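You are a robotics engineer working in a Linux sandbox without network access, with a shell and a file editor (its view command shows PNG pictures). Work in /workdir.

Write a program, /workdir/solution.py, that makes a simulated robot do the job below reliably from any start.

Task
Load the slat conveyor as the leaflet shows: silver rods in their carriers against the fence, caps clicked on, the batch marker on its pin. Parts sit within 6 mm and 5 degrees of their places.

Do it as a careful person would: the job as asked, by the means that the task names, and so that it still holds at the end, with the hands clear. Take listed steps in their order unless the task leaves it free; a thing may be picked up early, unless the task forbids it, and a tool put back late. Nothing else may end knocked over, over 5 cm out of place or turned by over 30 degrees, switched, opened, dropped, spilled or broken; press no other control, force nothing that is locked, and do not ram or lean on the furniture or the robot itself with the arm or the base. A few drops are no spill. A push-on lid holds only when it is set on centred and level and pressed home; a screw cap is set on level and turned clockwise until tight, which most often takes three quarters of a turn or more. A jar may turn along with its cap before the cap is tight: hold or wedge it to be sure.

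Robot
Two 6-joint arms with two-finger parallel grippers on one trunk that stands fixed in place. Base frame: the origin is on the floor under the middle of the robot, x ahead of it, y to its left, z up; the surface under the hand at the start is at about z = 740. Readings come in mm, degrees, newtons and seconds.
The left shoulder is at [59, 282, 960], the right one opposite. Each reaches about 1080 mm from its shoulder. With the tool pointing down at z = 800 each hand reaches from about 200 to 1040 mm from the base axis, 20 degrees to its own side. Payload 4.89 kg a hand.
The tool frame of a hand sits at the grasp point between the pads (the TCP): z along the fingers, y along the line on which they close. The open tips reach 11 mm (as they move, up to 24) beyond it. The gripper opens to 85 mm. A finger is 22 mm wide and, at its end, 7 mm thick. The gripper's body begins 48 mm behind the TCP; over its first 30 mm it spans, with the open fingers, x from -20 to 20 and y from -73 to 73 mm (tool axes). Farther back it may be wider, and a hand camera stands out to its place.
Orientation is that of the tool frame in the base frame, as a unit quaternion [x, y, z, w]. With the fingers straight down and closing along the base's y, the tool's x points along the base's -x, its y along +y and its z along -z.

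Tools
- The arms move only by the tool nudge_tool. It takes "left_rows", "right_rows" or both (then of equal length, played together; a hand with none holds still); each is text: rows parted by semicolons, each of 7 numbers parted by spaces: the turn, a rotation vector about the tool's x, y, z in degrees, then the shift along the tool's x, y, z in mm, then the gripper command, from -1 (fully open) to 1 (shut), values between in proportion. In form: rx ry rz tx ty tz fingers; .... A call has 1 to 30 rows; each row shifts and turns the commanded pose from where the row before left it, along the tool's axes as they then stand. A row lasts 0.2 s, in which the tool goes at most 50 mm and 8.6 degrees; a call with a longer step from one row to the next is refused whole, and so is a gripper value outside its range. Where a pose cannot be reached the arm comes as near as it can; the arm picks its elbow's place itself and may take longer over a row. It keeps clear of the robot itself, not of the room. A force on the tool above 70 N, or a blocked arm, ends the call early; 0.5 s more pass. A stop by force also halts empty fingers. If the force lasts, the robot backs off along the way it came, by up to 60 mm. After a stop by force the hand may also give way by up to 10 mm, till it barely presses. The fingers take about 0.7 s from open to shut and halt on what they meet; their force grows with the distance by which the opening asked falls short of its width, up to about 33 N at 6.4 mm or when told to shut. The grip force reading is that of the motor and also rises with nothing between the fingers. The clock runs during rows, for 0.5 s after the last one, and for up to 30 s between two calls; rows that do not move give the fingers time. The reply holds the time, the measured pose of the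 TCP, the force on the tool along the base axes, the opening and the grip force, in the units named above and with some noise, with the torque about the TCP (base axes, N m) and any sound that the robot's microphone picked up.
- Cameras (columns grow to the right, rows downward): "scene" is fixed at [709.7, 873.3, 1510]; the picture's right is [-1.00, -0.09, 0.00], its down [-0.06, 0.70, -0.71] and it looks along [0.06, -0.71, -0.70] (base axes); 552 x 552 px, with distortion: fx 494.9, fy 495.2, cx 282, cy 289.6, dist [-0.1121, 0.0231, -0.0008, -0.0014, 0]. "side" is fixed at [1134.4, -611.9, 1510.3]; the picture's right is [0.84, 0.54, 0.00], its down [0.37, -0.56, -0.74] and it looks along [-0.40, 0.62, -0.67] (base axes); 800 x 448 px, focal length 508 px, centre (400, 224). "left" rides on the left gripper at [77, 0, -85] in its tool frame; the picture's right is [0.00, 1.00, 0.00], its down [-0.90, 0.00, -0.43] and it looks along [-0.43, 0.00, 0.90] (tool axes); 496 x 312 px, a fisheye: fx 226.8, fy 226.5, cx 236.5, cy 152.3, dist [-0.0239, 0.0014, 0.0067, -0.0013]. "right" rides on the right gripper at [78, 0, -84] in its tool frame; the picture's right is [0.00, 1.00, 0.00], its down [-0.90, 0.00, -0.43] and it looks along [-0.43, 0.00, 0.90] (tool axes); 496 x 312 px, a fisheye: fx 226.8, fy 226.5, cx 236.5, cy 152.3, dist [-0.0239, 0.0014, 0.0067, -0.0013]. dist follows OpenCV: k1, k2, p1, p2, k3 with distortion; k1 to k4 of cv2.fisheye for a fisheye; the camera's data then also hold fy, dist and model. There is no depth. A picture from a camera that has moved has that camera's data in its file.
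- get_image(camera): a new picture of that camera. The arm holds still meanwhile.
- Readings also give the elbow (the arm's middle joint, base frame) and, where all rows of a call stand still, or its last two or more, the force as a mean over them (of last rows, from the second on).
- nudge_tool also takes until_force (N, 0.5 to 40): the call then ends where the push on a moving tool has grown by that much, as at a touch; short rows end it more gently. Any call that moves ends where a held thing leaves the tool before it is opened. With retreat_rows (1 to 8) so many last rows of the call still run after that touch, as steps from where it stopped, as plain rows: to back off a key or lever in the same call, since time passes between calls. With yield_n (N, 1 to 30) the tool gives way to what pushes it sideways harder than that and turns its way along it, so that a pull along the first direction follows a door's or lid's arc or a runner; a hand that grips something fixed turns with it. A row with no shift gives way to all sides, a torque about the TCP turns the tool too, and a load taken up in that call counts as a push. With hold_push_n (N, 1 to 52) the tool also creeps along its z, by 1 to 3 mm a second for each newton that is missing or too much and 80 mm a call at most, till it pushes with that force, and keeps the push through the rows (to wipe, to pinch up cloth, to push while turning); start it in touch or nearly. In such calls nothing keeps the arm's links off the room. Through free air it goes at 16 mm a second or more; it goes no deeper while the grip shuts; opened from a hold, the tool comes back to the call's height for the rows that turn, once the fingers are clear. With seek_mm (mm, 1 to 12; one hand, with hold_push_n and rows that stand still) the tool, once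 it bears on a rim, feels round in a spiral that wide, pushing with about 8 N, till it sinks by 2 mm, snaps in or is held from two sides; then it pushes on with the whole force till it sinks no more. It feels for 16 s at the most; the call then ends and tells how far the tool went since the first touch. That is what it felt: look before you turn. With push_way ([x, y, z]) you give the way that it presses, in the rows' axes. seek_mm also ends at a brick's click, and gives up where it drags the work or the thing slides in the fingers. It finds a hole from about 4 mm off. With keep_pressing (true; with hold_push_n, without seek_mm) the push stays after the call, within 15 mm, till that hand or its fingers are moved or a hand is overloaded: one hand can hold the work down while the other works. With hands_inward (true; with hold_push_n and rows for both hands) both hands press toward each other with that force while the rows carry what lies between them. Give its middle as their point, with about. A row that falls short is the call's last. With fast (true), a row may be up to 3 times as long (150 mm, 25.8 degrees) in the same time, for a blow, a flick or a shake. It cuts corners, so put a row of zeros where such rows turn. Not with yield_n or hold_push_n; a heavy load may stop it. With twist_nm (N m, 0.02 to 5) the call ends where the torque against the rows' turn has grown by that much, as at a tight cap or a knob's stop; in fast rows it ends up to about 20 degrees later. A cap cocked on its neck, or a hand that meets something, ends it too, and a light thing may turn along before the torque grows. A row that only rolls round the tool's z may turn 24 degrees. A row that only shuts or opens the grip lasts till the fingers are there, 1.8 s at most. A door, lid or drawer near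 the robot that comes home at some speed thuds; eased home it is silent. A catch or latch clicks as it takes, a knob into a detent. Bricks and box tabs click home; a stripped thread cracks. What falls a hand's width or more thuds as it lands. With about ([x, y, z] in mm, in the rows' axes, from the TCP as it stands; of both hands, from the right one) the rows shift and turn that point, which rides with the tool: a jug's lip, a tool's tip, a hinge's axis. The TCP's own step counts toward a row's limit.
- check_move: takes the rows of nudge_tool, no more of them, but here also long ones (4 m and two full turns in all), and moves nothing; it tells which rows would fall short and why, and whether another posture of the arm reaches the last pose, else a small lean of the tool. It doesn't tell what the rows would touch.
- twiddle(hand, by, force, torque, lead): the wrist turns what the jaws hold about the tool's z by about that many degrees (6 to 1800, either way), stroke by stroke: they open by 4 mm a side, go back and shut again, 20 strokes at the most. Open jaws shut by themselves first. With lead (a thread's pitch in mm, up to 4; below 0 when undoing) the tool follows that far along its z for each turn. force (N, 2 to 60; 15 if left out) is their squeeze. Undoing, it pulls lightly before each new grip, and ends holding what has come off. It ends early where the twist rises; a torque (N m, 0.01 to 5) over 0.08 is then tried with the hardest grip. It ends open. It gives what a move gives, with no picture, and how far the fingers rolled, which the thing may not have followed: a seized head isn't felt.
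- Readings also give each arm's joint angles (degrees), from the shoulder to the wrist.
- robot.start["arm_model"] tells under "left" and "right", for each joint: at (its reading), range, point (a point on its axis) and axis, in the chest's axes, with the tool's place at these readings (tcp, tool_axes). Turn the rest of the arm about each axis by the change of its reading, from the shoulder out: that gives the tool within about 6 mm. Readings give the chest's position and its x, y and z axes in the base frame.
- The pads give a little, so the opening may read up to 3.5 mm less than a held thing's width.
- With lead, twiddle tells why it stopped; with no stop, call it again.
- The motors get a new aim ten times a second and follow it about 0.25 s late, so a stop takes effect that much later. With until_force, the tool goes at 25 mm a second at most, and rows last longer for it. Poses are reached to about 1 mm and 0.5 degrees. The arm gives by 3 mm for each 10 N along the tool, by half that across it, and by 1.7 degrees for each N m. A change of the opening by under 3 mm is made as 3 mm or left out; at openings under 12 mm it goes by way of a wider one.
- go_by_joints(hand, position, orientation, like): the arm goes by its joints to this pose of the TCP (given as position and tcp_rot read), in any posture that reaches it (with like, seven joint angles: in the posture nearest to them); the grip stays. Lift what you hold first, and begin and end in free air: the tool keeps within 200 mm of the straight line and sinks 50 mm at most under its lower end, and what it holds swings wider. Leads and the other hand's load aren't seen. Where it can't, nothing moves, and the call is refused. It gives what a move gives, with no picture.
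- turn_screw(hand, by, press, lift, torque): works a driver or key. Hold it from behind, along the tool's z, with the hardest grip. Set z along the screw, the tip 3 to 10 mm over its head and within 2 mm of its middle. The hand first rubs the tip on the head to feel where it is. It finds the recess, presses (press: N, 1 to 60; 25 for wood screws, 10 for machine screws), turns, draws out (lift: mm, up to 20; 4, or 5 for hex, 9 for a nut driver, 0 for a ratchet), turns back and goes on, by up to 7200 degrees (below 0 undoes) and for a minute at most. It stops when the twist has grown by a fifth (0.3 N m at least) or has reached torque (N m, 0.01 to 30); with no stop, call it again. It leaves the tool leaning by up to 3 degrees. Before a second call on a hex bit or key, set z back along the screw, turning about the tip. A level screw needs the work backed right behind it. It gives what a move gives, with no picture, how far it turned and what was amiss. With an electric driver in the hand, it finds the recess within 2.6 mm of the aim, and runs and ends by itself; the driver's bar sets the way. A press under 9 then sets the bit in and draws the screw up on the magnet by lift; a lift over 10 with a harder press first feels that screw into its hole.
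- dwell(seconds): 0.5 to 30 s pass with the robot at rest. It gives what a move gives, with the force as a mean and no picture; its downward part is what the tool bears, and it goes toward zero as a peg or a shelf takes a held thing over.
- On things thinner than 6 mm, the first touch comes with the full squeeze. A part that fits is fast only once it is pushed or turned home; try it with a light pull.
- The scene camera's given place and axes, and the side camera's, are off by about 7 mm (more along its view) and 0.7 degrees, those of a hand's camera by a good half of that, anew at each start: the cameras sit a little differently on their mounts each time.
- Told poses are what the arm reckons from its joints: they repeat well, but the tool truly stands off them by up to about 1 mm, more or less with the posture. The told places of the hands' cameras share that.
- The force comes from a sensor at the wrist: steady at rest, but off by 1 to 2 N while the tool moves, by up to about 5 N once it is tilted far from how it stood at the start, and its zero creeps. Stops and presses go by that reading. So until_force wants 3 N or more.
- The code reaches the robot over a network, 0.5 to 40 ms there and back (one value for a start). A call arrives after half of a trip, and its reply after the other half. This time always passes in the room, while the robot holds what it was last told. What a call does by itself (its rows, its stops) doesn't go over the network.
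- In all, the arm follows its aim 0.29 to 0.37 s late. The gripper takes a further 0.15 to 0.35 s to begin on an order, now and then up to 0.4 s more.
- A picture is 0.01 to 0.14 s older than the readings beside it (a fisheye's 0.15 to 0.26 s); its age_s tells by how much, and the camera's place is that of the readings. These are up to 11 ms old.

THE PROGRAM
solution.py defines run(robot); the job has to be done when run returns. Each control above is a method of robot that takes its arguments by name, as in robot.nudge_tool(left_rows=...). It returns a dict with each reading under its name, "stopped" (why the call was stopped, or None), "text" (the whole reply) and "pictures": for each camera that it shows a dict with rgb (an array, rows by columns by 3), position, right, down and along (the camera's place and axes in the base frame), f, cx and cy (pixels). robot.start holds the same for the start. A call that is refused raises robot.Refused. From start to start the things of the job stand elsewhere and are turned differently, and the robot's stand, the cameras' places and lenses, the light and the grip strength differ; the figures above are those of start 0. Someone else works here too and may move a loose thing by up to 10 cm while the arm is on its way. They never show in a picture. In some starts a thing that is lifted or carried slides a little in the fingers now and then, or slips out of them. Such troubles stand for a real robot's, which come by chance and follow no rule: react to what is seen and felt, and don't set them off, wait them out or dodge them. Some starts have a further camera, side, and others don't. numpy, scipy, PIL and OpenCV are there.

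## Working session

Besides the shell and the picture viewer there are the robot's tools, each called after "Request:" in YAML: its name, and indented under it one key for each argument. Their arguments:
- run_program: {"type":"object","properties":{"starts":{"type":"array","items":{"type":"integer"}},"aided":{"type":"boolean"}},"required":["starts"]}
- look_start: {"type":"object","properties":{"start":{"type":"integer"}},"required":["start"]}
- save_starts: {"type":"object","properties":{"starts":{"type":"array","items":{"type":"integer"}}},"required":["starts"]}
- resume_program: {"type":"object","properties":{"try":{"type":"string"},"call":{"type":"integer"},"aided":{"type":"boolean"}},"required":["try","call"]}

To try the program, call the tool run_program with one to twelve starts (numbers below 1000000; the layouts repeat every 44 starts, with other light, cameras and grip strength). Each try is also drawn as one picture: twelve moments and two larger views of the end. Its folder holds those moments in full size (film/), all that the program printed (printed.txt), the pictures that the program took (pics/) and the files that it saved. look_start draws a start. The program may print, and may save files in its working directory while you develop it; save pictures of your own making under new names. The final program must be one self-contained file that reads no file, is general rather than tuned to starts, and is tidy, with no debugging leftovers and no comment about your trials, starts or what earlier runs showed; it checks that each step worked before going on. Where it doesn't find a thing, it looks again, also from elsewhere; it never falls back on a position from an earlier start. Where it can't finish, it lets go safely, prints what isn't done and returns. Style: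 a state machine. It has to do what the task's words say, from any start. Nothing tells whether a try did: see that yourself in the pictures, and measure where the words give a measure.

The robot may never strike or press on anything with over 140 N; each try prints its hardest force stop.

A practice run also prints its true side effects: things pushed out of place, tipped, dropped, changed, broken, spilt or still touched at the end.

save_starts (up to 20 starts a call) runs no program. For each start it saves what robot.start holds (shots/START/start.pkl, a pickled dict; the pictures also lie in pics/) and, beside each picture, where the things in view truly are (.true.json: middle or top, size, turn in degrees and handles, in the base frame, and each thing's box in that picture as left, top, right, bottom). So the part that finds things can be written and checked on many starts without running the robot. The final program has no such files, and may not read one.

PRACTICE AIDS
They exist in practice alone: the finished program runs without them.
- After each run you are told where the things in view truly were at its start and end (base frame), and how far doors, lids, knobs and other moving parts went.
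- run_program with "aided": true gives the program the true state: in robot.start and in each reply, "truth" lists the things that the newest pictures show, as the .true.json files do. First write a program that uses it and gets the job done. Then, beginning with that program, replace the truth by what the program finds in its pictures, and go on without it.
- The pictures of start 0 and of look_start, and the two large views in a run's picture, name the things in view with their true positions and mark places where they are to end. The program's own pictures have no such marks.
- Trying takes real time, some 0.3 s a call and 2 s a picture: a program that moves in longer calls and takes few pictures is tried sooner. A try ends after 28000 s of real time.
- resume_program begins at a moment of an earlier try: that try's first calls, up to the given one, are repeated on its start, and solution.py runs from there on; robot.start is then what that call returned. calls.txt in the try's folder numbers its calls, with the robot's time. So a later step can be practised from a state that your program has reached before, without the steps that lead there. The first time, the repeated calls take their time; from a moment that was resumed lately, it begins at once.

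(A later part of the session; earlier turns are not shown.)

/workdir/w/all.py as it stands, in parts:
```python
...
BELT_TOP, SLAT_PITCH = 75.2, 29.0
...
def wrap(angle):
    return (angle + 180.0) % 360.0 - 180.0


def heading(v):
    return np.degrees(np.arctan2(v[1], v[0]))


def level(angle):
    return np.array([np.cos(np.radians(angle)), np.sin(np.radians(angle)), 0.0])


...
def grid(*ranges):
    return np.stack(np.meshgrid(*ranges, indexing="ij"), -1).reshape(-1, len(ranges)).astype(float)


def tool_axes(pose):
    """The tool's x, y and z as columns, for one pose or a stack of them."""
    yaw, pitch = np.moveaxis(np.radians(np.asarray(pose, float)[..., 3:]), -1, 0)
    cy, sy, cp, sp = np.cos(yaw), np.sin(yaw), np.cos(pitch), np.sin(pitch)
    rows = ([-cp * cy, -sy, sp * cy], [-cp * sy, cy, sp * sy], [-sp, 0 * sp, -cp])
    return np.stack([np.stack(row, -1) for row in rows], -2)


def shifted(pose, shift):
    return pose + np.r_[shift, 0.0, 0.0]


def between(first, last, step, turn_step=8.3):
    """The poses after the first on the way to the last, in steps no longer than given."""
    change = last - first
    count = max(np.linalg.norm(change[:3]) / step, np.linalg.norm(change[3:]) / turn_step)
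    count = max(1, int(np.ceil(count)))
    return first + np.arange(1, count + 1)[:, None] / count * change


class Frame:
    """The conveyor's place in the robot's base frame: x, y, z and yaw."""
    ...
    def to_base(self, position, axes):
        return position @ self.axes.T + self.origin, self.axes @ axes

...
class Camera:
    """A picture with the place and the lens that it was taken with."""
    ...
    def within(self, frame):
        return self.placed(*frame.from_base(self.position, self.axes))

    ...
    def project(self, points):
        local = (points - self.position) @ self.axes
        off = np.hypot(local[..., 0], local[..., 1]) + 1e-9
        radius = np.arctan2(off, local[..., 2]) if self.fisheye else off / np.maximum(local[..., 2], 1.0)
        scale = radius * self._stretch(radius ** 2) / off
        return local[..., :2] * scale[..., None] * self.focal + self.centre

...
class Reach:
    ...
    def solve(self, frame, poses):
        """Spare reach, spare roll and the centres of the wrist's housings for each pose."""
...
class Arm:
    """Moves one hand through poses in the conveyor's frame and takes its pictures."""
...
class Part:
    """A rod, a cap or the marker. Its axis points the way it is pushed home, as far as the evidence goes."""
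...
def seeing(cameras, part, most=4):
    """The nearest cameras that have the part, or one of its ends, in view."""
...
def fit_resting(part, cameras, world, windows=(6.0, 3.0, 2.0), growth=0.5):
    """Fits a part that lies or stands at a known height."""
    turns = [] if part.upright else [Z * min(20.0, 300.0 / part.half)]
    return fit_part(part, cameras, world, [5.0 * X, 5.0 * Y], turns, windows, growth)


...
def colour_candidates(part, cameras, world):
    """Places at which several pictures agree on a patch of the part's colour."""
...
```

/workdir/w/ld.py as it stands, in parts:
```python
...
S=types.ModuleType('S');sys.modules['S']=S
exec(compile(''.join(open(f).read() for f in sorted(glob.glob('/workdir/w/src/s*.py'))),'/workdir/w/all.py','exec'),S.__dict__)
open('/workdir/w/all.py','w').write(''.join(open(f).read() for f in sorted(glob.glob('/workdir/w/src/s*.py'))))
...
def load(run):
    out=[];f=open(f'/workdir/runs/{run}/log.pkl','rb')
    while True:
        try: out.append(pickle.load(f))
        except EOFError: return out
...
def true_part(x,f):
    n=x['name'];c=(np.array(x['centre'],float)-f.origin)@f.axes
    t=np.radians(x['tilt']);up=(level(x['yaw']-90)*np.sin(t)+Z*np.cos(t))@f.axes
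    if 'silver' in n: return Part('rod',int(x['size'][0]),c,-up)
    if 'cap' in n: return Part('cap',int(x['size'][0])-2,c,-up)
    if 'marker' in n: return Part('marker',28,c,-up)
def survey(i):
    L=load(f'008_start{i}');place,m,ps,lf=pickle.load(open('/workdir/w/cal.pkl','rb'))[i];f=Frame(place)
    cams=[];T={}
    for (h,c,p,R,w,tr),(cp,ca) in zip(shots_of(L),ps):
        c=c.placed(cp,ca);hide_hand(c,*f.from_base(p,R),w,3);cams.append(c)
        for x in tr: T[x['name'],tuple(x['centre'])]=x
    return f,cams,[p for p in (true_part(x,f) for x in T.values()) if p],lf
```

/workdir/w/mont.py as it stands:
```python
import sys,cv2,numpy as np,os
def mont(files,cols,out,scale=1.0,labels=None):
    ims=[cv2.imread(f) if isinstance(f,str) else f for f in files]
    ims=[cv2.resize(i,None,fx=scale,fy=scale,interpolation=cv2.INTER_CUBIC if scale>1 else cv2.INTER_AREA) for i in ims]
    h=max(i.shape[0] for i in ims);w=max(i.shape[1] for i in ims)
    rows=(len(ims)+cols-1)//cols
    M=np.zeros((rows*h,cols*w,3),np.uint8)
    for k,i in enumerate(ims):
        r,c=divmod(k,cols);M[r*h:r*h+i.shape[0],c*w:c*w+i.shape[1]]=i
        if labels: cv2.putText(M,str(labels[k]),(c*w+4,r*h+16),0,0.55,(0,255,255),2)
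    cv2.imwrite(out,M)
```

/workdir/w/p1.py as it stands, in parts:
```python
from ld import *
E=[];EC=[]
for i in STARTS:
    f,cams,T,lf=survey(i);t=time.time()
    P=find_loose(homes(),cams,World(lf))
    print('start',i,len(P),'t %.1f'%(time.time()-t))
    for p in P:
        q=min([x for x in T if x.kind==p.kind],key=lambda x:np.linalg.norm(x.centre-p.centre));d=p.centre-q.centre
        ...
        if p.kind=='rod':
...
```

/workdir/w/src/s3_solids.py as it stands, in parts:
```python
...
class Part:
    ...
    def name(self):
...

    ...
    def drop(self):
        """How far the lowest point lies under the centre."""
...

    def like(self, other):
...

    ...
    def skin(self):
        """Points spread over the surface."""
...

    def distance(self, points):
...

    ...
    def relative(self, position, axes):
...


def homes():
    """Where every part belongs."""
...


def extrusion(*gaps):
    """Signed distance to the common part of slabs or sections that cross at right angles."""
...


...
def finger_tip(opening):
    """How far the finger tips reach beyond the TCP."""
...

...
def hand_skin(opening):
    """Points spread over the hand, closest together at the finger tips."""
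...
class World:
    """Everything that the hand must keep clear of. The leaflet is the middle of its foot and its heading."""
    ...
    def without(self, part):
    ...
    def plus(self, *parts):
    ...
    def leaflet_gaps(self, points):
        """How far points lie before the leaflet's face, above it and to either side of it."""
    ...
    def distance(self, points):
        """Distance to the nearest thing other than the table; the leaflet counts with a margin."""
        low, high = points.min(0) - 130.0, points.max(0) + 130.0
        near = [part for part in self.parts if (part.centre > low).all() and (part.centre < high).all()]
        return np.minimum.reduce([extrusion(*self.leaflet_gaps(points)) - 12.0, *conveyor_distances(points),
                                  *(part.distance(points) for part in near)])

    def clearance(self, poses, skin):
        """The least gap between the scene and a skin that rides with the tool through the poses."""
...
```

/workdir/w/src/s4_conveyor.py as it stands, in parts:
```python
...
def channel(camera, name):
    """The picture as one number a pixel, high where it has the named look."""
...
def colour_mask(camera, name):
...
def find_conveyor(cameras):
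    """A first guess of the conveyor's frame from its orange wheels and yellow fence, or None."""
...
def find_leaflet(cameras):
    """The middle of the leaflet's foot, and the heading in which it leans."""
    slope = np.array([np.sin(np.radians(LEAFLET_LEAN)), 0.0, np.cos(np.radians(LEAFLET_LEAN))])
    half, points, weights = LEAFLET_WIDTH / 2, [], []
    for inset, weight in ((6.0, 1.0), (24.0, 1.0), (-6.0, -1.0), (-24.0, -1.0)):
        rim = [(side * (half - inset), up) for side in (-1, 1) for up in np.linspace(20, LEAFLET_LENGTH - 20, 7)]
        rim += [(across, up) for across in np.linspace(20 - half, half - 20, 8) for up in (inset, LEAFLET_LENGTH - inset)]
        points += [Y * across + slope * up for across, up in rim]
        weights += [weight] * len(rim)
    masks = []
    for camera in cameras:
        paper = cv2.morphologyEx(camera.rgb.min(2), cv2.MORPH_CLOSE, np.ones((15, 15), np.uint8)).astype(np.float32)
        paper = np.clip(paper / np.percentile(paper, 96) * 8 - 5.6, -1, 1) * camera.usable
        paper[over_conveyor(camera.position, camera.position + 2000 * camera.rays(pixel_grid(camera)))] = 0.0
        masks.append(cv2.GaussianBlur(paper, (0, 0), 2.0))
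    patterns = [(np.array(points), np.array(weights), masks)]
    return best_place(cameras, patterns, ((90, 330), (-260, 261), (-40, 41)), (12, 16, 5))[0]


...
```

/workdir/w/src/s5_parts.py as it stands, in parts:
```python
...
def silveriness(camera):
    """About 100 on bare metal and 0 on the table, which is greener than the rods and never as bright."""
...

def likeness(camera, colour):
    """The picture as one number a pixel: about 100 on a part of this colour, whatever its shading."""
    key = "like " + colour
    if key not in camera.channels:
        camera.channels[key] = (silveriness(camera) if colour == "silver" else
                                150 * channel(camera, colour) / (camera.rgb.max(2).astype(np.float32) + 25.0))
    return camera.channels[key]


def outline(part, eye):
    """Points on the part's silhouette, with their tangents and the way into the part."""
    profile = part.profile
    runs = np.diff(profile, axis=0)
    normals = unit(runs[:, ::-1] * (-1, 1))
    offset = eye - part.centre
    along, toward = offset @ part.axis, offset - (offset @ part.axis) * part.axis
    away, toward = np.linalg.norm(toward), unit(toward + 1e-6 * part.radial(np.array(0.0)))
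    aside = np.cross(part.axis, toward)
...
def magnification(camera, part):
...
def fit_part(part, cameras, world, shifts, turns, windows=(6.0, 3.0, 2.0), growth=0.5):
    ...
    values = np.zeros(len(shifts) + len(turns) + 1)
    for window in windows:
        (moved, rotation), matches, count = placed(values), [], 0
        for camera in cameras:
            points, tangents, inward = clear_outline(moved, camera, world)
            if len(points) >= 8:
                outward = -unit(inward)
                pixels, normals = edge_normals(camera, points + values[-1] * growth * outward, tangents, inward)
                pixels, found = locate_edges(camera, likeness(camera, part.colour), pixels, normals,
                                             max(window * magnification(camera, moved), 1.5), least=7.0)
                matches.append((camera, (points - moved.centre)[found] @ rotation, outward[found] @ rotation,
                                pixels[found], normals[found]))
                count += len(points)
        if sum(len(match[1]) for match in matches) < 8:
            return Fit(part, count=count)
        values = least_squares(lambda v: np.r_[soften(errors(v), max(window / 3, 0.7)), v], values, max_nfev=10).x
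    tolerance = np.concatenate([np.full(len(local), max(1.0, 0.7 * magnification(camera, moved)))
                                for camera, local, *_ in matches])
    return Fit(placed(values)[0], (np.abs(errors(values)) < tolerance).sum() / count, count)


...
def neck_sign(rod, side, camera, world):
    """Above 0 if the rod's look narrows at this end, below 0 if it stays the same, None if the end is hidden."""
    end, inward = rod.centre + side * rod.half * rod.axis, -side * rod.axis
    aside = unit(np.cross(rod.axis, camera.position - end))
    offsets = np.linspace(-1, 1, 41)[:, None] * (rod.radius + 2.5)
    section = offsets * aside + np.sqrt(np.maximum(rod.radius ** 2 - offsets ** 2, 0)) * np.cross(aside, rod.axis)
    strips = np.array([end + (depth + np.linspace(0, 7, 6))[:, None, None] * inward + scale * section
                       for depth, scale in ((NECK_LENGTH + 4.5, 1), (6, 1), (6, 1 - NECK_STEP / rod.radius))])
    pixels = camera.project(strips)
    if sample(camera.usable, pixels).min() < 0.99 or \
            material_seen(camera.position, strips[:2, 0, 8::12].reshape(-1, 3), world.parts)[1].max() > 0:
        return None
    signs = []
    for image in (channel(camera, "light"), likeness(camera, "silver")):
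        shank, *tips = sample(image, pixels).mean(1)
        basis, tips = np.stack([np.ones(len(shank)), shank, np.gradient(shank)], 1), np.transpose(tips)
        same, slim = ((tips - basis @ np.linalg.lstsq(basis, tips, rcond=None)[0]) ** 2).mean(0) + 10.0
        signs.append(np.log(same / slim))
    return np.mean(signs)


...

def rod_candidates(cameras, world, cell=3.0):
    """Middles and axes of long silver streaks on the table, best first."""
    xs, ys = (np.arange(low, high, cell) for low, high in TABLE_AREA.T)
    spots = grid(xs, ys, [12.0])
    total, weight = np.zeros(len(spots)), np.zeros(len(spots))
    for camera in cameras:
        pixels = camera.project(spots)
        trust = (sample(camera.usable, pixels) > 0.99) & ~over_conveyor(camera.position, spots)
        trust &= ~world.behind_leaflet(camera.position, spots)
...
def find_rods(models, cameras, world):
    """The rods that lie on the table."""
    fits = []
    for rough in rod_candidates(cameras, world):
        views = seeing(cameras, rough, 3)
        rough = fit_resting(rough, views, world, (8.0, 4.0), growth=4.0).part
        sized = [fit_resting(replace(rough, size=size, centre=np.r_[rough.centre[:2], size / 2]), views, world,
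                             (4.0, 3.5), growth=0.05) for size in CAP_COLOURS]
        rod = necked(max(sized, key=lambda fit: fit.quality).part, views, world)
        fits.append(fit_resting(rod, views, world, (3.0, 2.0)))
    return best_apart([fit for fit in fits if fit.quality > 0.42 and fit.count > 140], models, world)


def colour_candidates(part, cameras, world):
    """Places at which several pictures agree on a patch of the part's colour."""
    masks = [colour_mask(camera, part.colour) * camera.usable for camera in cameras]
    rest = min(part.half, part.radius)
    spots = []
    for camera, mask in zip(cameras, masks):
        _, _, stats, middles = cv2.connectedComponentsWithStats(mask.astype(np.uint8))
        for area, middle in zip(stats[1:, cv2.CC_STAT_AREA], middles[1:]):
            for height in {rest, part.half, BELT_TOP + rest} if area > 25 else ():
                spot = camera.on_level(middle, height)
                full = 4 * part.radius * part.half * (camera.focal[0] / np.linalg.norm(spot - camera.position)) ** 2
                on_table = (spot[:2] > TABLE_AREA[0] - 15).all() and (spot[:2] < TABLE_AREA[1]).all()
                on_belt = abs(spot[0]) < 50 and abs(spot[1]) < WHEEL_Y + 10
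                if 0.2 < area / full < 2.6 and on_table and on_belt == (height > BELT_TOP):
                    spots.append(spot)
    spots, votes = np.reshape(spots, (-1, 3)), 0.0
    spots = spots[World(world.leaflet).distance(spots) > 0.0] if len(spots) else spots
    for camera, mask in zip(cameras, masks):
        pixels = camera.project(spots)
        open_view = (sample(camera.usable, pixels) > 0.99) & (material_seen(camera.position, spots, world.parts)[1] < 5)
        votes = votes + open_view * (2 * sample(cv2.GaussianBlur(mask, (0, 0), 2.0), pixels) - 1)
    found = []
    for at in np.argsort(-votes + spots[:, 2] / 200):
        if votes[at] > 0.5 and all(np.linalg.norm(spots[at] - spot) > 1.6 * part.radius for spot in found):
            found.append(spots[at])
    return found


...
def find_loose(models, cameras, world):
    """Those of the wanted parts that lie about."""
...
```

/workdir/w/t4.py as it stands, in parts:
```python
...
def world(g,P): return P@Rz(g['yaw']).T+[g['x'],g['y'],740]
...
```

View /workdir/w/m1.png

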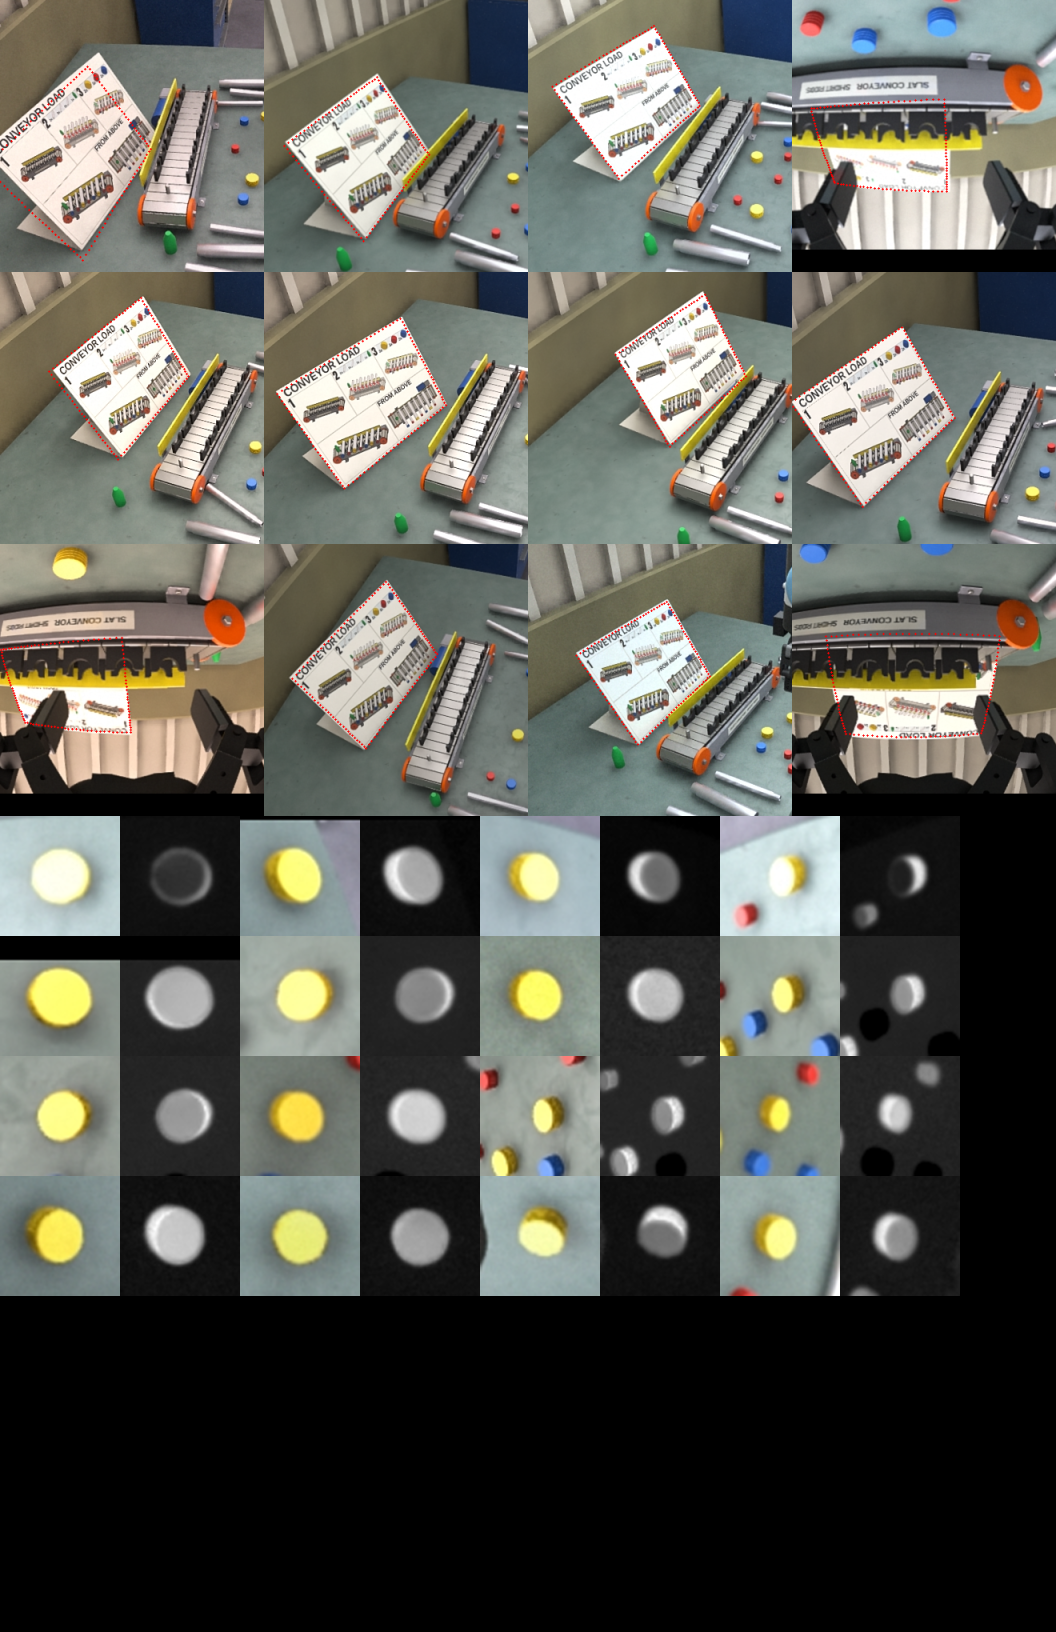

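```bash
cd /workdir/w && python3 - <<'EOF'
def sub(f,a,b,n=1):
    s=open(f).read(); assert s.count(a)>=1,(f,a); open(f,'w').write(s.replace(a,b))
def cut(f,a,b,new=''):
    s=open(f).read(); i=s.index(a); j=s.index(b,i); open(f,'w').write(s[:i]+new+s[j:])
f3,f4,f5='src/s3_solids.py','src/s4_conveyor.py','src/s5_parts.py'
cut(f5,'def likeness','def outline','''def likeness(camera, part):
    """The picture as one number a pixel: about 100 on a part like this one, whatever its shading."""
    key = "like " + part.colour
    if key not in camera.channels:
        camera.channels[key] = (silveriness(camera) if part.kind == "rod" else
                                150 * channel(camera, part.colour) / (camera.rgb.max(2).astype(np.float32) + 25.0))
    if part.colour == "yellow" and part.upright:
        burnt_out = np.clip(camera.rgb[..., :2].min(2).astype(np.float32) - 225.0, 0.0, 25.0)
        return np.maximum(camera.channels[key], np.where(burnt_out > 0, 3.0 * burnt_out, -100.0))
    return camera.channels[key]


''')
sub(f5,'likeness(camera, part.colour)','likeness(camera, part)')
sub(f5,'(channel(camera, "light"), likeness(camera, "silver"))','(channel(camera, "light"), likeness(camera, rod))')
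sub(f5,'likeness(camera, "silver")','likeness(camera, model)')
sub(f5,'def rod_candidates(cameras, world','def rod_candidates(model, cameras, world')
sub(f5,'in rod_candidates(cameras, world)','in rod_candidates(models[0], cameras, world)')
sub(f5,'max(1.0, 0.7 * magnification(camera, moved))','max(1.1, 0.9 * magnification(camera, moved))')
sub(f5,'''    for camera, mask in zip(cameras, masks):
        pixels = camera.project(spots)
''','''    for camera in cameras:
        pixels, mask = camera.project(spots), (likeness(camera, replace(part, axis=-Z)) > 35).astype(np.float32)
''')
sub(f5,'''    masks = [colour_mask(camera, part.colour) * camera.usable for camera in cameras]
''','')
sub(f5,'''    for camera, mask in zip(cameras, masks):
''','''    for camera in cameras:
        mask = colour_mask(camera, part.colour) * camera.usable
''')
sub(f3,'extrusion(*self.leaflet_gaps(points)) - 12.0','extrusion(*self.leaflet_gaps(points)) - 20.0')
EOF
python3 p1.py
cat > src/s6_planning.py <<'EOF'


# ---------------------------------------------------------------- planning

# Choices for a grasp, the best first: where along the axis, how much wider than the part, at which pitch.
STATIONS = {"rod": (22.0, 32.0, -40.0, -55.0), "cap": (0.0,), "marker": (0.0,)}
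PLAYS = (24.0, 16.0, 11.0, 7.0)
PITCHES = {"rod": (15.0, 0.0, 28.0, -15.0), "cap": (-22.0, -32.0, -44.0, 40.0, 25.0, 0.0),
           "marker": (20.0, 0.0, 35.0, -20.0, -44.0, 44.0)}
TIP_DEPTH = {"rod": 5.0, "cap": 5.0, "marker": 13.0}
FENCE_GAP, RELEASE_PLAY = 9.0, 12.0


@dataclass
class Grasp:
    """A way to take a part: the part in the tool's axes, the tool's yaw, and the way to back off."""
    arm: Arm
    part: Part
    held: Part
    yaw: float
    opening: float
    away: np.ndarray

    @property
    def pose(self):
        return holding_pose(self.held, self.part, self.yaw)

    @property
    def hover(self):
        return shifted(self.pose, self.away)


@dataclass
class Drop:
    """A place for a held part, the tool's yaw there, and whether it is the part's home."""
    goal: Part
    yaw: float
    final: bool

    @property
    def lead_in(self):
        """Shifts from the last pose: where the way in begins, and where it bends."""
        if self.final and self.goal.kind == "rod":
            return np.array([Z * 55 - X * FENCE_GAP, -X * FENCE_GAP])
        if self.final and self.goal.kind == "cap":
            return np.array([-X * 34, 0 * X])
        return np.array([Z * 45, 0 * Z])

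    @property
    def lead_out(self):
        return -X * 45 if self.final and self.goal.kind == "cap" else Z * 75

    def pose(self, held):
        return holding_pose(held, self.goal, self.yaw)


def holding_pose(held, goal, yaw):
    """The tool pose that puts a held part at the goal."""
    rise = np.arctan2(goal.axis[2], goal.axis @ level(yaw)) + np.arctan2(held.axis[0], held.axis[2])
    pose = np.r_[goal.centre, yaw, wrap(np.degrees(rise) + 90.0)]
    return shifted(pose, -tool_axes(pose) @ held.centre)


def yaws_for(part):
    if part.upright and part.axis[:2] @ part.axis[:2] < 0.01:
        return np.arange(-210.0, 211.0, 30.0)
    return np.array([yaw for yaw in heading(part.axis) + np.arange(-360.0, 361.0, 180.0) if abs(yaw) < 225])


def pose_cost(arm, poses):
    """How awkward the poses are for the arm; infinite if it cannot take them."""
    spare, roll, housings = arm.reach.solve(arm.frame, poses)
    across = -arm.side * arm.frame.to_base(poses[:, :3], np.eye(3))[0][:, 1]
    if spare.min() < 10 or roll.min() < 4 or housings[..., 2].min() < 75 or across.max() > 270:
        return np.inf
    return max(0.0, 35 - spare.min()) / 15 + max(0.0, across.max() + 30) / 150


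def gap_cost(gap):
    return np.inf if gap < 1.5 else max(0.0, 7.0 - gap) ** 2 / 8


def drop_cost(arm, held, drop, world):
    """The cost of putting a held part down and letting go of it."""
    pose = drop.pose(held)
    if not -50 < pose[4] < 72:
        return np.inf
    way_in = np.array([shifted(pose, shift) for shift in drop.lead_in] + [pose])
    way_out = np.array([shifted(pose, share * drop.lead_out) for share in (0.0, 0.3, 1.0)])
    cost = pose_cost(arm, np.vstack([way_in, way_out])) + abs(drop.yaw) / 150
    for poses, opening in ((way_in, 2 * held.radius), (way_out, 2 * held.radius + RELEASE_PLAY)):
        if cost < np.inf:
            cost += gap_cost(world.clearance(poses, hand_skin(opening))) / 2
    return cost


def best_drop(arm, held, goal, final, world):
    drops = [Drop(goal, yaw, final) for yaw in yaws_for(goal) if not goal.upright or abs(yaw) <= 90]
    costs = [drop_cost(arm, held, drop, world) for drop in drops]
    return min(costs), drops[int(np.argmin(costs))]


def holds(part):
    """Ways to hold a part, as (cost, the part in the tool's axes, yaw)."""
    floor = part.centre[2] - part.drop if part.centre[2] < BELT_TOP + 13 else 0.0
    for (i, station), (j, pitch), yaw in itertools.product(enumerate(STATIONS[part.kind]),
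                                                           enumerate(PITCHES[part.kind]), yaws_for(part)):
        axes, spot = tool_axes([0, 0, 0, yaw, pitch]), part.centre + station * part.axis
        room = (spot[2] - floor - 2.3 - 11.0 * abs(axes[2, 0])) / -axes[2, 2]
        position = spot + axes[:, 2] * (min(TIP_DEPTH[part.kind], room) - finger_tip(2 * part.radius))
        yield 0.7 * i + 0.5 * j + abs(yaw) / 150, part.relative(position, axes), yaw


def best_approach(arm, part, held, yaw, world):
    """The cost of the best opening and direction for a hold, and that grasp."""
    pose, best = holding_pose(held, part, yaw), (np.inf, None)
    for extra, away in ((0.0, 85 * Z), (0.3, -85 * tool_axes(pose)[:, 2])):
        poses = np.array([shifted(pose, share * away) for share in (0.0, 0.2, 0.45, 1.0)])
        extra += pose_cost(arm, poses)
        if extra < best[0]:
            lifted = world.without(part).clearance(poses[1:], held.skin())
            extra += np.inf if lifted < -1.0 else 0.0
        for k, play in enumerate(PLAYS):
            if extra + 0.4 * k < best[0]:
                opening = 2 * part.radius + play
                cost = extra + 0.4 * k + gap_cost(world.clearance(poses, hand_skin(opening)))
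                if cost < best[0]:
                    best = cost, Grasp(arm, part, held, yaw, opening, away)
    return best


def best_transfer(arms, parts, goal, final, world):
    """The best way to take one of the parts to the goal: (cost, grasp, drop)."""
    options = [(cost + pose_cost(arm, holding_pose(held, part, yaw)[None]), arm, part, held, yaw)
               for part in parts for cost, held, yaw in holds(part) for arm in arms]
    best, drops = (np.inf, None, None), {}
    for cost, arm, part, held, yaw in sorted(options, key=lambda option: option[0]):
        if cost >= best[0]:
            break
        key = (arm.name, id(part), *np.rint(np.r_[held.centre, 50 * held.axis]))
        if key not in drops:
            drops[key] = best_drop(arm, held, goal, final, world.without(part))
        cost += drops[key][0]
        if cost < best[0]:
            approach_cost, grasp = best_approach(arm, part, held, yaw, world)
            cost += approach_cost - pose_cost(arm, holding_pose(held, part, yaw)[None])
            if cost < best[0]:
                best = cost, grasp, drops[key][1]
    return best


def resting_places(part, near, world):
    """Free places on the table for a part, in each attitude that may help, the nearest first."""
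    axes = [level(angle) for angle in (0, 60, -60, 90, -90, 180)]
    axes = axes if part.kind == "rod" else [-Z] + axes[:3]
    loaded, places = world.plus(*homes()), []
    for rank, axis in enumerate(axes):
        model, free = replace(part, axis=axis), []
        spots = grid(np.arange(-265, -30, 25), np.arange(-525, 526, 25), [model.drop])
        spots = spots[(spots[:, 0] - abs(axis[0]) * model.half > -280) & ((spots[:, 0] < -170) | (abs(spots[:, 1]) > 290))]
        core = np.linspace(-1, 1, 9)[:, None] * model.half * axis
        gaps = loaded.distance((spots[:, None] + core).reshape(-1, 3)).reshape(len(spots), -1).min(1) - model.radius
        costs = np.linalg.norm(spots - near, axis=1) / 100 + np.maximum(50 - gaps, 0) / 8 + rank
        for at in np.argsort(costs):
            if gaps[at] > 22 and len(free) < 5 and all(np.linalg.norm(spots[at] - spot) > 70 for spot in free):
                free.append(spots[at])
                places.append((costs[at], replace(model, centre=spots[at])))
    return [place for _, place in sorted(places, key=lambda pair: pair[0])]


def best_detour(arms, parts, home, world, later):
    """A transfer to a resting place from which the part can be taken home, even once the later things are there."""
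    fallback = (np.inf, None, None)
    for part in parts:
        others = world.without(part)
        for place in resting_places(part, part.centre, others):
            onward = best_transfer(arms, [place], home, True, others.plus(place, *later))[0] < 9
            if onward or (fallback[1] is None and not place.upright and part.axis[2] > 0.9):
                transfer = best_transfer(arms, [part], place, False, world)
                if onward and transfer[1]:
                    return transfer
                fallback = transfer if transfer[1] else fallback
    return fallback


def route(arm, target, skin, world):
    """The lowest way to the target that the arm can take clear of everything, or None."""
    ends = np.array([arm.pose, target])
    needed = min(20.0, max(world.clearance(ends[:1], skin), 0.0), world.clearance(ends[1:], skin)) - 1.0
    for height, pull in sorted(itertools.product((0, 130, 165, 200, 240, 290), (0, 50, 110, 180)), key=sum):
        middle = np.array([ends[0], ends.mean(0), ends[1]]) - np.outer([0.5, 1.0, 0.5], [pull, 0, 0, 0, 0])
        middle[:, 2] = np.maximum(middle[:, 2], height)
        corners = np.vstack([ends[:1], middle, ends[1:]])
        legs = [(a, b) for a, b in zip(corners, corners[1:]) if np.abs(a - b).max() > 1e-6] or [ends]
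        poses = np.vstack([between(a, b, 30.0) for a, b in legs])
        spare, roll, housings = arm.reach.solve(arm.frame, poses)
        if spare.min() > 6 and roll.min() > 2 and housings[..., 2].min() > 70:
            if world.distance(housings.reshape(-1, 3)).min() > 65 and world.clearance(poses, skin) >= needed:
                return poses
    return None
EOF
cat > q1.py <<'EOF'
from ld import *
import json
class R: pass
def setup(i):
    st=pickle.load(open(f'/workdir/shots/{i}/start.pkl','rb'));r=R();r.start=st
    cal=pickle.load(open('cal.pkl','rb'))
    cams=[Camera(p) for p in st['pictures'].values()]
    if i in cal: f=Frame(cal[i][0]);lf=cal[i][3]
    else:
        f=find_conveyor(cams);f=Frame([round((f.place[0]-8)/50)*50+8,round(f.place[1]/50)*50,740,0]);lf=find_leaflet([c.within(f) for c in cams])
    T={}
    for fn in glob.glob(f'/workdir/shots/{i}/pics/*.true.json'):
        for x in json.load(open(fn))['things']: T[x['name'],tuple(x['centre'])]=x
    P=[p for p in (true_part(x,f) for x in T.values()) if p]
    for p in P: p.centre[2]=p.drop
    return [Arm(r,n,f) for n in('left','right')],World(lf,P),f
if __name__=='__main__':
  for i in map(int,sys.argv[1:]):
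    arms,W,f=setup(i);t=time.time();H=homes();loose=list(W.parts);out=[]
    print('start',i,f.place,len(loose))
    for cap in [p for p in loose if p.kind=='cap']:
        h=next(h for h in H if h.like(cap));later=H[:8]
        c=best_transfer(arms,[cap],h,True,World(W.leaflet,[p for p in W.parts if p.kind=='cap']+later))[0]
        if c>6:
            c2,g,d=best_detour(arms,[cap],h,W,later);print('  relocate',cap.name,cap.centre,round(c,1),'->',d and d.goal.centre,round(c2,1))
            if g: loose.remove(cap);loose.append(d.goal);W=W.without(cap).plus(d.goal)
    for k,h in enumerate(H):
        for rep in range(3):
            ps=[p for p in loose if p.like(h)]
            if not ps: out.append('none');break
            c,g,d=best_transfer(arms,ps,h,True,W)
            if c>9: c,g,d=best_detour(arms,ps,h,W,[])
            if not g: out.append(f'FAIL{k}');break
            a=g.arm;a.pose=g.hover
            r=route(a,shifted(d.pose(g.held),d.lead_in[0]),np.vstack([hand_skin(2*h.radius),g.held.skin()]),W.without(g.part))
            out.append(f"{k}{'' if d.final else 'D'}{a.name[0]} {c:.1f} y{g.yaw:.0f}>{d.yaw:.0f} p{g.pose[4]:.0f} w{g.opening-2*h.radius:.0f} {'NOROUTE' if r is None else int(r[:,2].max())}")
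            loose.remove(g.part);W=W.without(g.part).plus(d.goal)
            if d.final: break
            loose.append(d.goal)
    print('  ',' | '.join(out),'t%.0f'%(time.time()-t))
EOF
python3 q1.py 0 3 9
```

```text
start 0 15 t 12.7
start 1 15 t 10.1
start 2 15 t 10.5
start 4 15 t 12.7
start 6 15 t 10.4
   20 mm rod 20 mm rod [-150.57  228.18   10.  ] [ -0.02   2.04   0.17   0.72 475.     1.77]
start 7 14 t 11.7
   20 mm rod 20 mm rod [-182.64  251.8    10.  ] [  0.98   2.63   0.86   0.65 498.     2.59]
start 9 15 t 13.1
   yellow cap yellow cap [-224.93   23.77    9.  ] [  0.01   0.4    0.     0.54 157.  ]
start 10 15 t 9.7
start 12 15 t 11.6
   yellow cap yellow cap [-134.31   32.98    9.  ] [  0.72  -0.68   0.     0.71 152.  ]
start 14 15 t 11.8
start 15 15 t 11.7
   yellow cap yellow cap [-143.01   14.98    9.  ] [  0.15  -0.78   0.     0.66 124.  ]
start 16 15 t 13.5
   32 mm rod 32 mm rod [ -94.7  -454.59   16.  ] [  0.58   0.29   0.45   0.76 430.     0.65]
   20 mm rod 20 mm rod [-179.05  247.89   10.  ] [ -0.03   2.19   0.46   0.76 444.     2.23]
   yellow cap yellow cap [-221.8    10.31    9.  ] [  0.23   0.6    0.     0.65 130.  ]
[[ -1.23  -1.82   0.01   0.57 278.     0.65]
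 [ -0.68  -1.04   0.03   0.64 325.3    0.97]
 [  0.36   0.17   0.29   0.76 416.     1.77]
 [  1.41   1.76   0.68   0.86 520.55   2.59]
 [  1.79   2.63   0.93   0.93 528.     2.82]]
[[ -1.54  -1.44   0.     0.54 110.  ]
 [ -1.07  -1.25   0.     0.85 151.4 ]
 [ -0.09   0.09   0.     0.99 184.  ]
 [  0.9    1.02   0.     1.   235.6 ]
 [  1.37   1.49   0.     1.   280.  ]]
start 0 [908.34  50.46 739.64  -0.1 ] 15
  relocate blue cap [-174.6   145.23    9.  ] inf -> None inf
  relocate red cap [-138.25  -47.71    9.  ] inf -> None inf
  relocate yellow cap [-223.96 -215.86    9.  ] inf -> None inf
  relocate red cap [-244.62  158.11    9.  ] inf -> None inf
  relocate blue cap [-155.01 -183.74    9.  ] inf -> None inf
  relocate yellow cap [-193.47   74.2     9.  ] inf -> None inf
  relocate red cap [-240.19  -86.89    9.  ] inf -> None inf
   0l 0.1 y-7>0 p15 w24 177 | 1l 0.0 y-5>0 p15 w24 175 | 2l 2.7 y4>-180 p-15 w24 180 | 3l 0.1 y10>0 p15 w24 175 | 4r 0.0 y-5>0 p15 w24 177 | 5r 2.7 y5>180 p-15 w24 180 | FAIL6 | 7l 0.4 y-60>0 p20 w24 161 | FAIL8 | FAIL9 | FAIL10 | FAIL11 | FAIL12 | FAIL13 | 14r 0.0 y0>0 p-22 w24 113 t15
start 3 [908.   0. 740.   0.] 15
  relocate blue cap [-112.   83.    9.] inf -> None inf
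  relocate red cap [-154. -157.    9.] inf -> None inf
  relocate yellow cap [-239. -136.    9.] inf -> None inf
  relocate red cap [-167.  188.    9.] inf -> None inf
  relocate blue cap [-159. -105.    9.] inf -> None inf
  relocate yellow cap [-164.  -28.    9.] inf -> None inf
  relocate red cap [-96.  14.   9.] inf -> None inf
   0l 0.0 y3>0 p15 w24 177 | 1l 0.1 y-7>0 p15 w24 175 | 2r 2.7 y-146>0 p28 w24 178 | 3r 1.1 y170>0 p15 w24 175 | 4r 0.0 y-6>0 p15 w24 177 | 5Dl 0.8 y1>-120 p15 w24 116 | 5l 4.0 y60>0 p28 w24 200 | 6l 6.2 y-18>0 p28 w24 200 | 7l 0.3 y0>0 p20 w24 161 | FAIL8 | FAIL9 | FAIL10 | FAIL11 | FAIL12 | FAIL13 | FAIL14 t16
start 9 [1008.02    0.37  739.41    0.19] 15
  relocate blue cap [-163.8    66.17    9.  ] inf -> None inf
  relocate red cap [-249.42 -121.55    9.  ] inf -> None inf
  relocate yellow cap [-177.44 -126.79    9.  ] inf -> None inf
  relocate red cap [-185.55  144.24    9.  ] inf -> None inf
  relocate blue cap [-202.18  -46.7     9.  ] inf -> None inf
  relocate yellow cap [-224.95   23.37    9.  ] inf -> None inf
  relocate red cap [-250.54  146.46    9.  ] inf -> None inf
   0l 1.3 y-5>0 p28 w24 175 | 1l 1.9 y-0>0 p15 w24 175 | 2Dl 0.8 y-1>120 p15 w24 116 | 2l 2.8 y-60>0 p28 w24 178 | 3l 3.5 y28>0 p28 w24 175 | 4r 1.9 y-1>0 p15 w24 177 | 5Dr 1.5 y-150>0 p0 w24 117 | 5r 1.3 y0>0 p28 w24 178 | 6r 3.9 y165>0 p15 w24 200 | 7l 1.0 y0>0 p35 w24 160 | FAIL8 | FAIL9 | FAIL10 | FAIL11 | FAIL12 | FAIL13 | FAIL14 t12
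```

```bash
cd /workdir/w && cat > ed.py <<'EOF'
def sub(f,a,b):
    s=open(f).read(); assert s.count(a)>=1,(f,a); open(f,'w').write(s.replace(a,b))
def cut(f,a,b,new=''):
    s=open(f).read(); i=s.index(a); j=s.index(b,i) if b else len(s); open(f,'w').write(s[:i]+new+s[j:])
f1,f2,f3,f4,f5,f6,f7=['/workdir/w/src/'+n for n in('s1_basics.py','s2_arm.py','s3_solids.py','s4_conveyor.py','s5_parts.py','s6_planning.py','s7_job.py')]
EOF
python3 - <<'EOF'
from ed import *
cut(f6,'    way_in = np.array([shifted(pose, shift) for shift in drop.lead_in]','def best_drop','''    poses = np.array([shifted(pose, shift) for shift in (*drop.lead_in, *np.outer((0, 0.3, 1), drop.lead_out))])
    cost = pose_cost(arm, poses) + abs(drop.yaw) / 150
    if cost < np.inf:
        cost += gap_cost(world.clearance(poses, hand_skin(2 * held.radius + RELEASE_PLAY))) / 2
    return cost


''')
sub(f6,'''the tool's yaw, and the way to back off."""''','''the tool's yaw, the way back and a slide before it."""''')
sub(f6,'''    away: np.ndarray
''','''    away: np.ndarray
    slide: np.ndarray = None
''')
cut(f6,'def best_approach','def best_transfer','''def best_slide(grasp, world):
    """The cost of the best level slide that frees a part from under other things, and that slide."""
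    skin, best = np.vstack([hand_skin(2 * grasp.part.radius), grasp.held.skin()]), (np.inf, None)
    for slide in SLIDES:
        cost = np.linalg.norm(slide) / 25
        if cost < best[0]:
            poses = np.array([shifted(grasp.pose, 4 * Z + slide + share * grasp.away) for share in (0, 0.2, 0.4, 0.7, 1)])
            cost += pose_cost(grasp.arm, poses) + gap_cost(world.without(grasp.part).clearance(poses, skin) + 2.5)
            best = min(best, (cost, slide), key=lambda pair: pair[0])
    return best


def best_approach(arm, part, held, yaw, world):
    """The cost of the best opening and direction for a hold, and that grasp."""
    pose, best = holding_pose(held, part, yaw), (np.inf, None)
    for extra, away in ((0.0, 85 * Z), (0.3, -85 * tool_axes(pose)[:, 2])):
        poses = np.array([shifted(pose, share * away) for share in (0.0, 0.2, 0.45, 1.0)])
        extra += pose_cost(arm, poses)
        for k, play in enumerate(PLAYS):
            if extra + 0.4 * k < best[0]:
                opening = 2 * part.radius + play
                cost = extra + 0.4 * k + gap_cost(world.clearance(poses, hand_skin(opening)))
                best = min(best, (cost, Grasp(arm, part, held, yaw, opening, away)), key=lambda pair: pair[0])
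    if best[0] == np.inf:
        return np.inf, None
    cost, best[1].slide = best_slide(best[1], world)
    return best[0] + cost, best[1]


''')
sub(f6,'FENCE_GAP, RELEASE_PLAY','SLIDES = (0 * X, 15 * Y, -15 * Y, -25 * X, 30 * Y, -30 * Y, -50 * X, -80 * X)\nFENCE_GAP, RELEASE_PLAY')
cut(f6,'def best_transfer','def resting_places','''def best_transfer(arms, parts, goal, final, world):
    """The best way to take one of the parts to the goal: (cost, grasp, drop). Parts go in turn from the pin's end."""
    first = max(part.centre[1] for part in parts)
    options = [(cost + (first - part.centre[1]) / 200, arm, part, held, yaw)
               for part in parts for cost, held, yaw in holds(part) for arm in arms]
    best, drops = (np.inf, None, None), {}
    for cost, arm, part, held, yaw in sorted(options, key=lambda option: option[0]):
        if cost + pose_cost(arm, holding_pose(held, part, yaw)[None]) < best[0]:
            key = (arm.name, id(part), *np.rint(np.r_[held.centre, 50 * held.axis]))
            if key not in drops:
                drops[key] = best_drop(arm, held, goal, final, world.without(part))
            cost += drops[key][0]
            if cost < best[0]:
                approach_cost, grasp = best_approach(arm, part, held, yaw, world)
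                best = min(best, (cost + approach_cost, grasp, drops[key][1]), key=lambda transfer: transfer[0])
    return best


''')
EOF
sed -i 's/a.pose=g.hover/a.pose=shifted(g.hover,g.slide)/; s/ w{g.opening-2\*h.radius:.0f} / w{g.opening-2*h.radius:.0f}{"s" if g.slide.any() else ""} /' q1.py; sed -i "s/{\"s\" if g.slide.any() else \"\"}/{'s' if g.slide.any() else ''}/" q1.py
python3 q1.py 0 3 9 4 & python3 - <<'EOF'
from ld import *
f,cams,T,lf=survey(7);P=find_loose(homes(),cams,World(lf))
for t in T:
    if min(np.linalg.norm(t.centre-p.centre) for p in P)>5: print('missing',t,lf)
EOF
wait
```

```text
missing Part(kind='cap', size=32, centre=array([-235.8 , -332.82,    8.41]), axis=array([-0., -0., -1.]), evidence=0.0) [214.8 116.  -17.5]
start 0 [908.34  50.46 739.64  -0.1 ] 15
   0l 0.1 y-7>0 p15 w24 177 | 1l 0.1 y10>0 p15 w24 175 | 2l 2.7 y4>-180 p-15 w24 180 | 3l 0.1 y-5>0 p15 w24 175 | 4r 0.0 y-5>0 p15 w24 177 | 5r 2.7 y5>180 p-15 w24 180 | 6r 3.3 y5>180 p-15 w24s 175 | 7l 0.4 y-60>0 p20 w24 161 | 8l 0.8 y120>0 p-22 w24 113 | 9l 0.0 y0>0 p-22 w24 113 | 10l 0.8 y-90>0 p-22 w24 115 | 11r 0.5 y0>0 p-22 w24 113 | 12r 1.0 y-150>0 p-22 w24 113 | 13r 0.2 y-30>0 p-22 w24 115 | 14r 1.9 y180>0 p-22 w24 109 t3
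start 3 [908.   0. 740.   0.] 15
   0l 0.0 y3>0 p15 w24 177 | 1l 0.1 y-18>0 p15 w24 175 | 2l 2.7 y1>-180 p-15 w24 180 | 3l 1.8 y-7>0 p15 w24 175 | 4r 0.0 y-6>0 p15 w24 177 | 5r 1.0 y-146>0 p15 w24 180 | 6r 1.1 y170>0 p15 w24 175 | 7l 0.3 y0>0 p20 w24 161 | 8l 2.0 y-180>0 p-32 w24 116 | 9l 0.6 y90>0 p-22 w24 114 | 10r 0.9 y0>0 p-22 w24 115 | 11r 2.1 y-150>0 p-22 w24 114 | 12r 1.0 y-150>0 p-22 w24 113 | 13r 1.0 y-150>0 p-22 w24 115 | 14r 4.0 y180>0 p-44 w24 119 t7
start 9 [1008.02    0.37  739.41    0.19] 15
   0l 1.3 y-5>0 p28 w24 175 | 1l 2.1 y28>0 p15 w24 175 | 2Dl 1.2 y-1>180 p15 w24 117 | 2l 2.4 y0>0 p28 w24 178 | 3l 3.3 y-0>0 p28 w24 175 | 4r 1.9 y-1>0 p15 w24 177 | 5Dr 1.5 y-150>0 p0 w24 117 | 5r 1.4 y0>0 p28 w24 178 | 6r 4.9 y165>0 p15 w24s 200 | 7l 1.0 y0>0 p35 w24 160 | 8l 1.0 y-150>0 p-22 w24 113 | 9l 0.0 y0>0 p-22 w24 113 | 10l 0.4 y60>0 p-22 w24 115 | 11l 1.2 y-120>0 p-22 w24 113 | 12r 0.4 y-60>0 p-22 w24 113 | 13r 1.0 y-150>0 p-22 w24 115 | 14r 0.0 y0>0 p-22 w24 113 t2
start 4 [907.97 149.57 739.52   0.01] 15
   0l 0.5 y3>0 p15 w16 177 | 1l 0.1 y-18>0 p15 w24 175 | 2l 1.6 y183>0 p15 w16 180 | 3l 0.0 y-0>0 p15 w24 175 | 4r 2.1 y6>0 p15 w24 177 | 5r 2.1 y145>0 p15 w24 180 | 6r 1.2 y177>0 p15 w24 175 | 7l 0.0 y0>0 p20 w24 161 | 8l 1.8 y150>0 p-22 w24 111 | 9l 0.6 y0>0 p-22 w24 113 | 10l 0.0 y0>0 p-22 w24 115 | 11l 0.8 y-120>0 p-22 w24 113 | 12l 2.3 y-150>0 p-44 w24 121 | 13r 1.0 y-120>0 p-22 w24 115 | 14l 1.6 y-150>0 p-22 w24 114 t5
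```

```bash
cd /workdir/w && python3 - <<'EOF'
from ld import *
f,cams,T,lf=survey(7);m=Part('cap',32,np.array([-235.8,-332.8,9]),-Z);W=World(lf)
print(colour_candidates(m,cams,W))
ims=[]
for c in seeing(cams,m):
    print(fit_resting(m,[c],W))
    u,v=np.rint(c.project(m.centre+Z*9)).astype(int)
    a=np.pad(c.rgb[:,:,::-1],((40,40),(40,40),(0,0)))[v+10:v+70,u+10:u+70];l=np.pad(np.clip(likeness(c,m)*2+30,0,255).astype(np.uint8),40)[v+10:v+70,u+10:u+70]
    ims+=[a,cv2.cvtColor(l,cv2.COLOR_GRAY2BGR)]
print(fit_resting(m,seeing(cams,m),W))
f,cams,T,lf=survey(9);m=Part('cap',32,np.array([-224.9,23.4,9]),-Z);W=World(lf)
for c in seeing(cams,m):
    print(fit_resting(m,[c],W))
    u,v=np.rint(c.project(m.centre+Z*9)).astype(int)
    l=cv2.cvtColor(np.clip(likeness(c,m)*2+30,0,255).astype(np.uint8),cv2.COLOR_GRAY2BGR);l=cv2.resize(l,None,fx=1,fy=1)
    ims+=[np.pad(x,((40,40),(40,40),(0,0)))[v+10:v+70,u+10:u+70] for x in (c.rgb[:,:,::-1],l)]
mont(ims,8,'m1.png',3)
EOF
```

```text
[array([-151.5 ,  -19.81,    9.  ]), array([-231.5 , -348.15,    9.  ])]
Fit(part=Part(kind='cap', size=32, centre=array([-236.07, -332.65,    9.  ]), axis=array([ 0.,  0., -1.]), evidence=0.0), quality=np.float64(0.9782608695652174), count=46)
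Fit(part=Part(kind='cap', size=32, centre=array([-234.91, -332.51,    9.  ]), axis=array([ 0.,  0., -1.]), evidence=0.0), quality=np.float64(1.0), count=46)
Fit(part=Part(kind='cap', size=32, centre=array([-234.54, -332.69,    9.  ]), axis=array([ 0.,  0., -1.]), evidence=0.0), quality=np.float64(1.0), count=46)
Fit(part=Part(kind='cap', size=32, centre=array([-235.42, -332.45,    9.  ]), axis=array([ 0.,  0., -1.]), evidence=0.0), quality=np.float64(0.9130434782608695), count=46)
Fit(part=Part(kind='cap', size=32, centre=array([-235.19, -332.58,    9.  ]), axis=array([ 0.,  0., -1.]), evidence=0.0), quality=np.float64(0.9184782608695652), count=184)
Fit(part=Part(kind='cap', size=32, centre=array([-225.98,   23.07,    9.  ]), axis=array([ 0.,  0., -1.]), evidence=0.0), quality=np.float64(1.0), count=46)
Fit(part=Part(kind='cap', size=32, centre=array([-225.47,   23.61,    9.  ]), axis=array([ 0.,  0., -1.]), evidence=0.0), quality=np.float64(1.0), count=46)
Fit(part=Part(kind='cap', size=32, centre=array([-225.6 ,   23.48,    9.  ]), axis=array([ 0.,  0., -1.]), evidence=0.0), quality=np.float64(1.0), count=46)
Fit(part=Part(kind='cap', size=32, centre=array([-225.31,   23.5 ,    9.  ]), axis=array([ 0.,  0., -1.]), evidence=0.0), quality=np.float64(1.0), count=46)
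```

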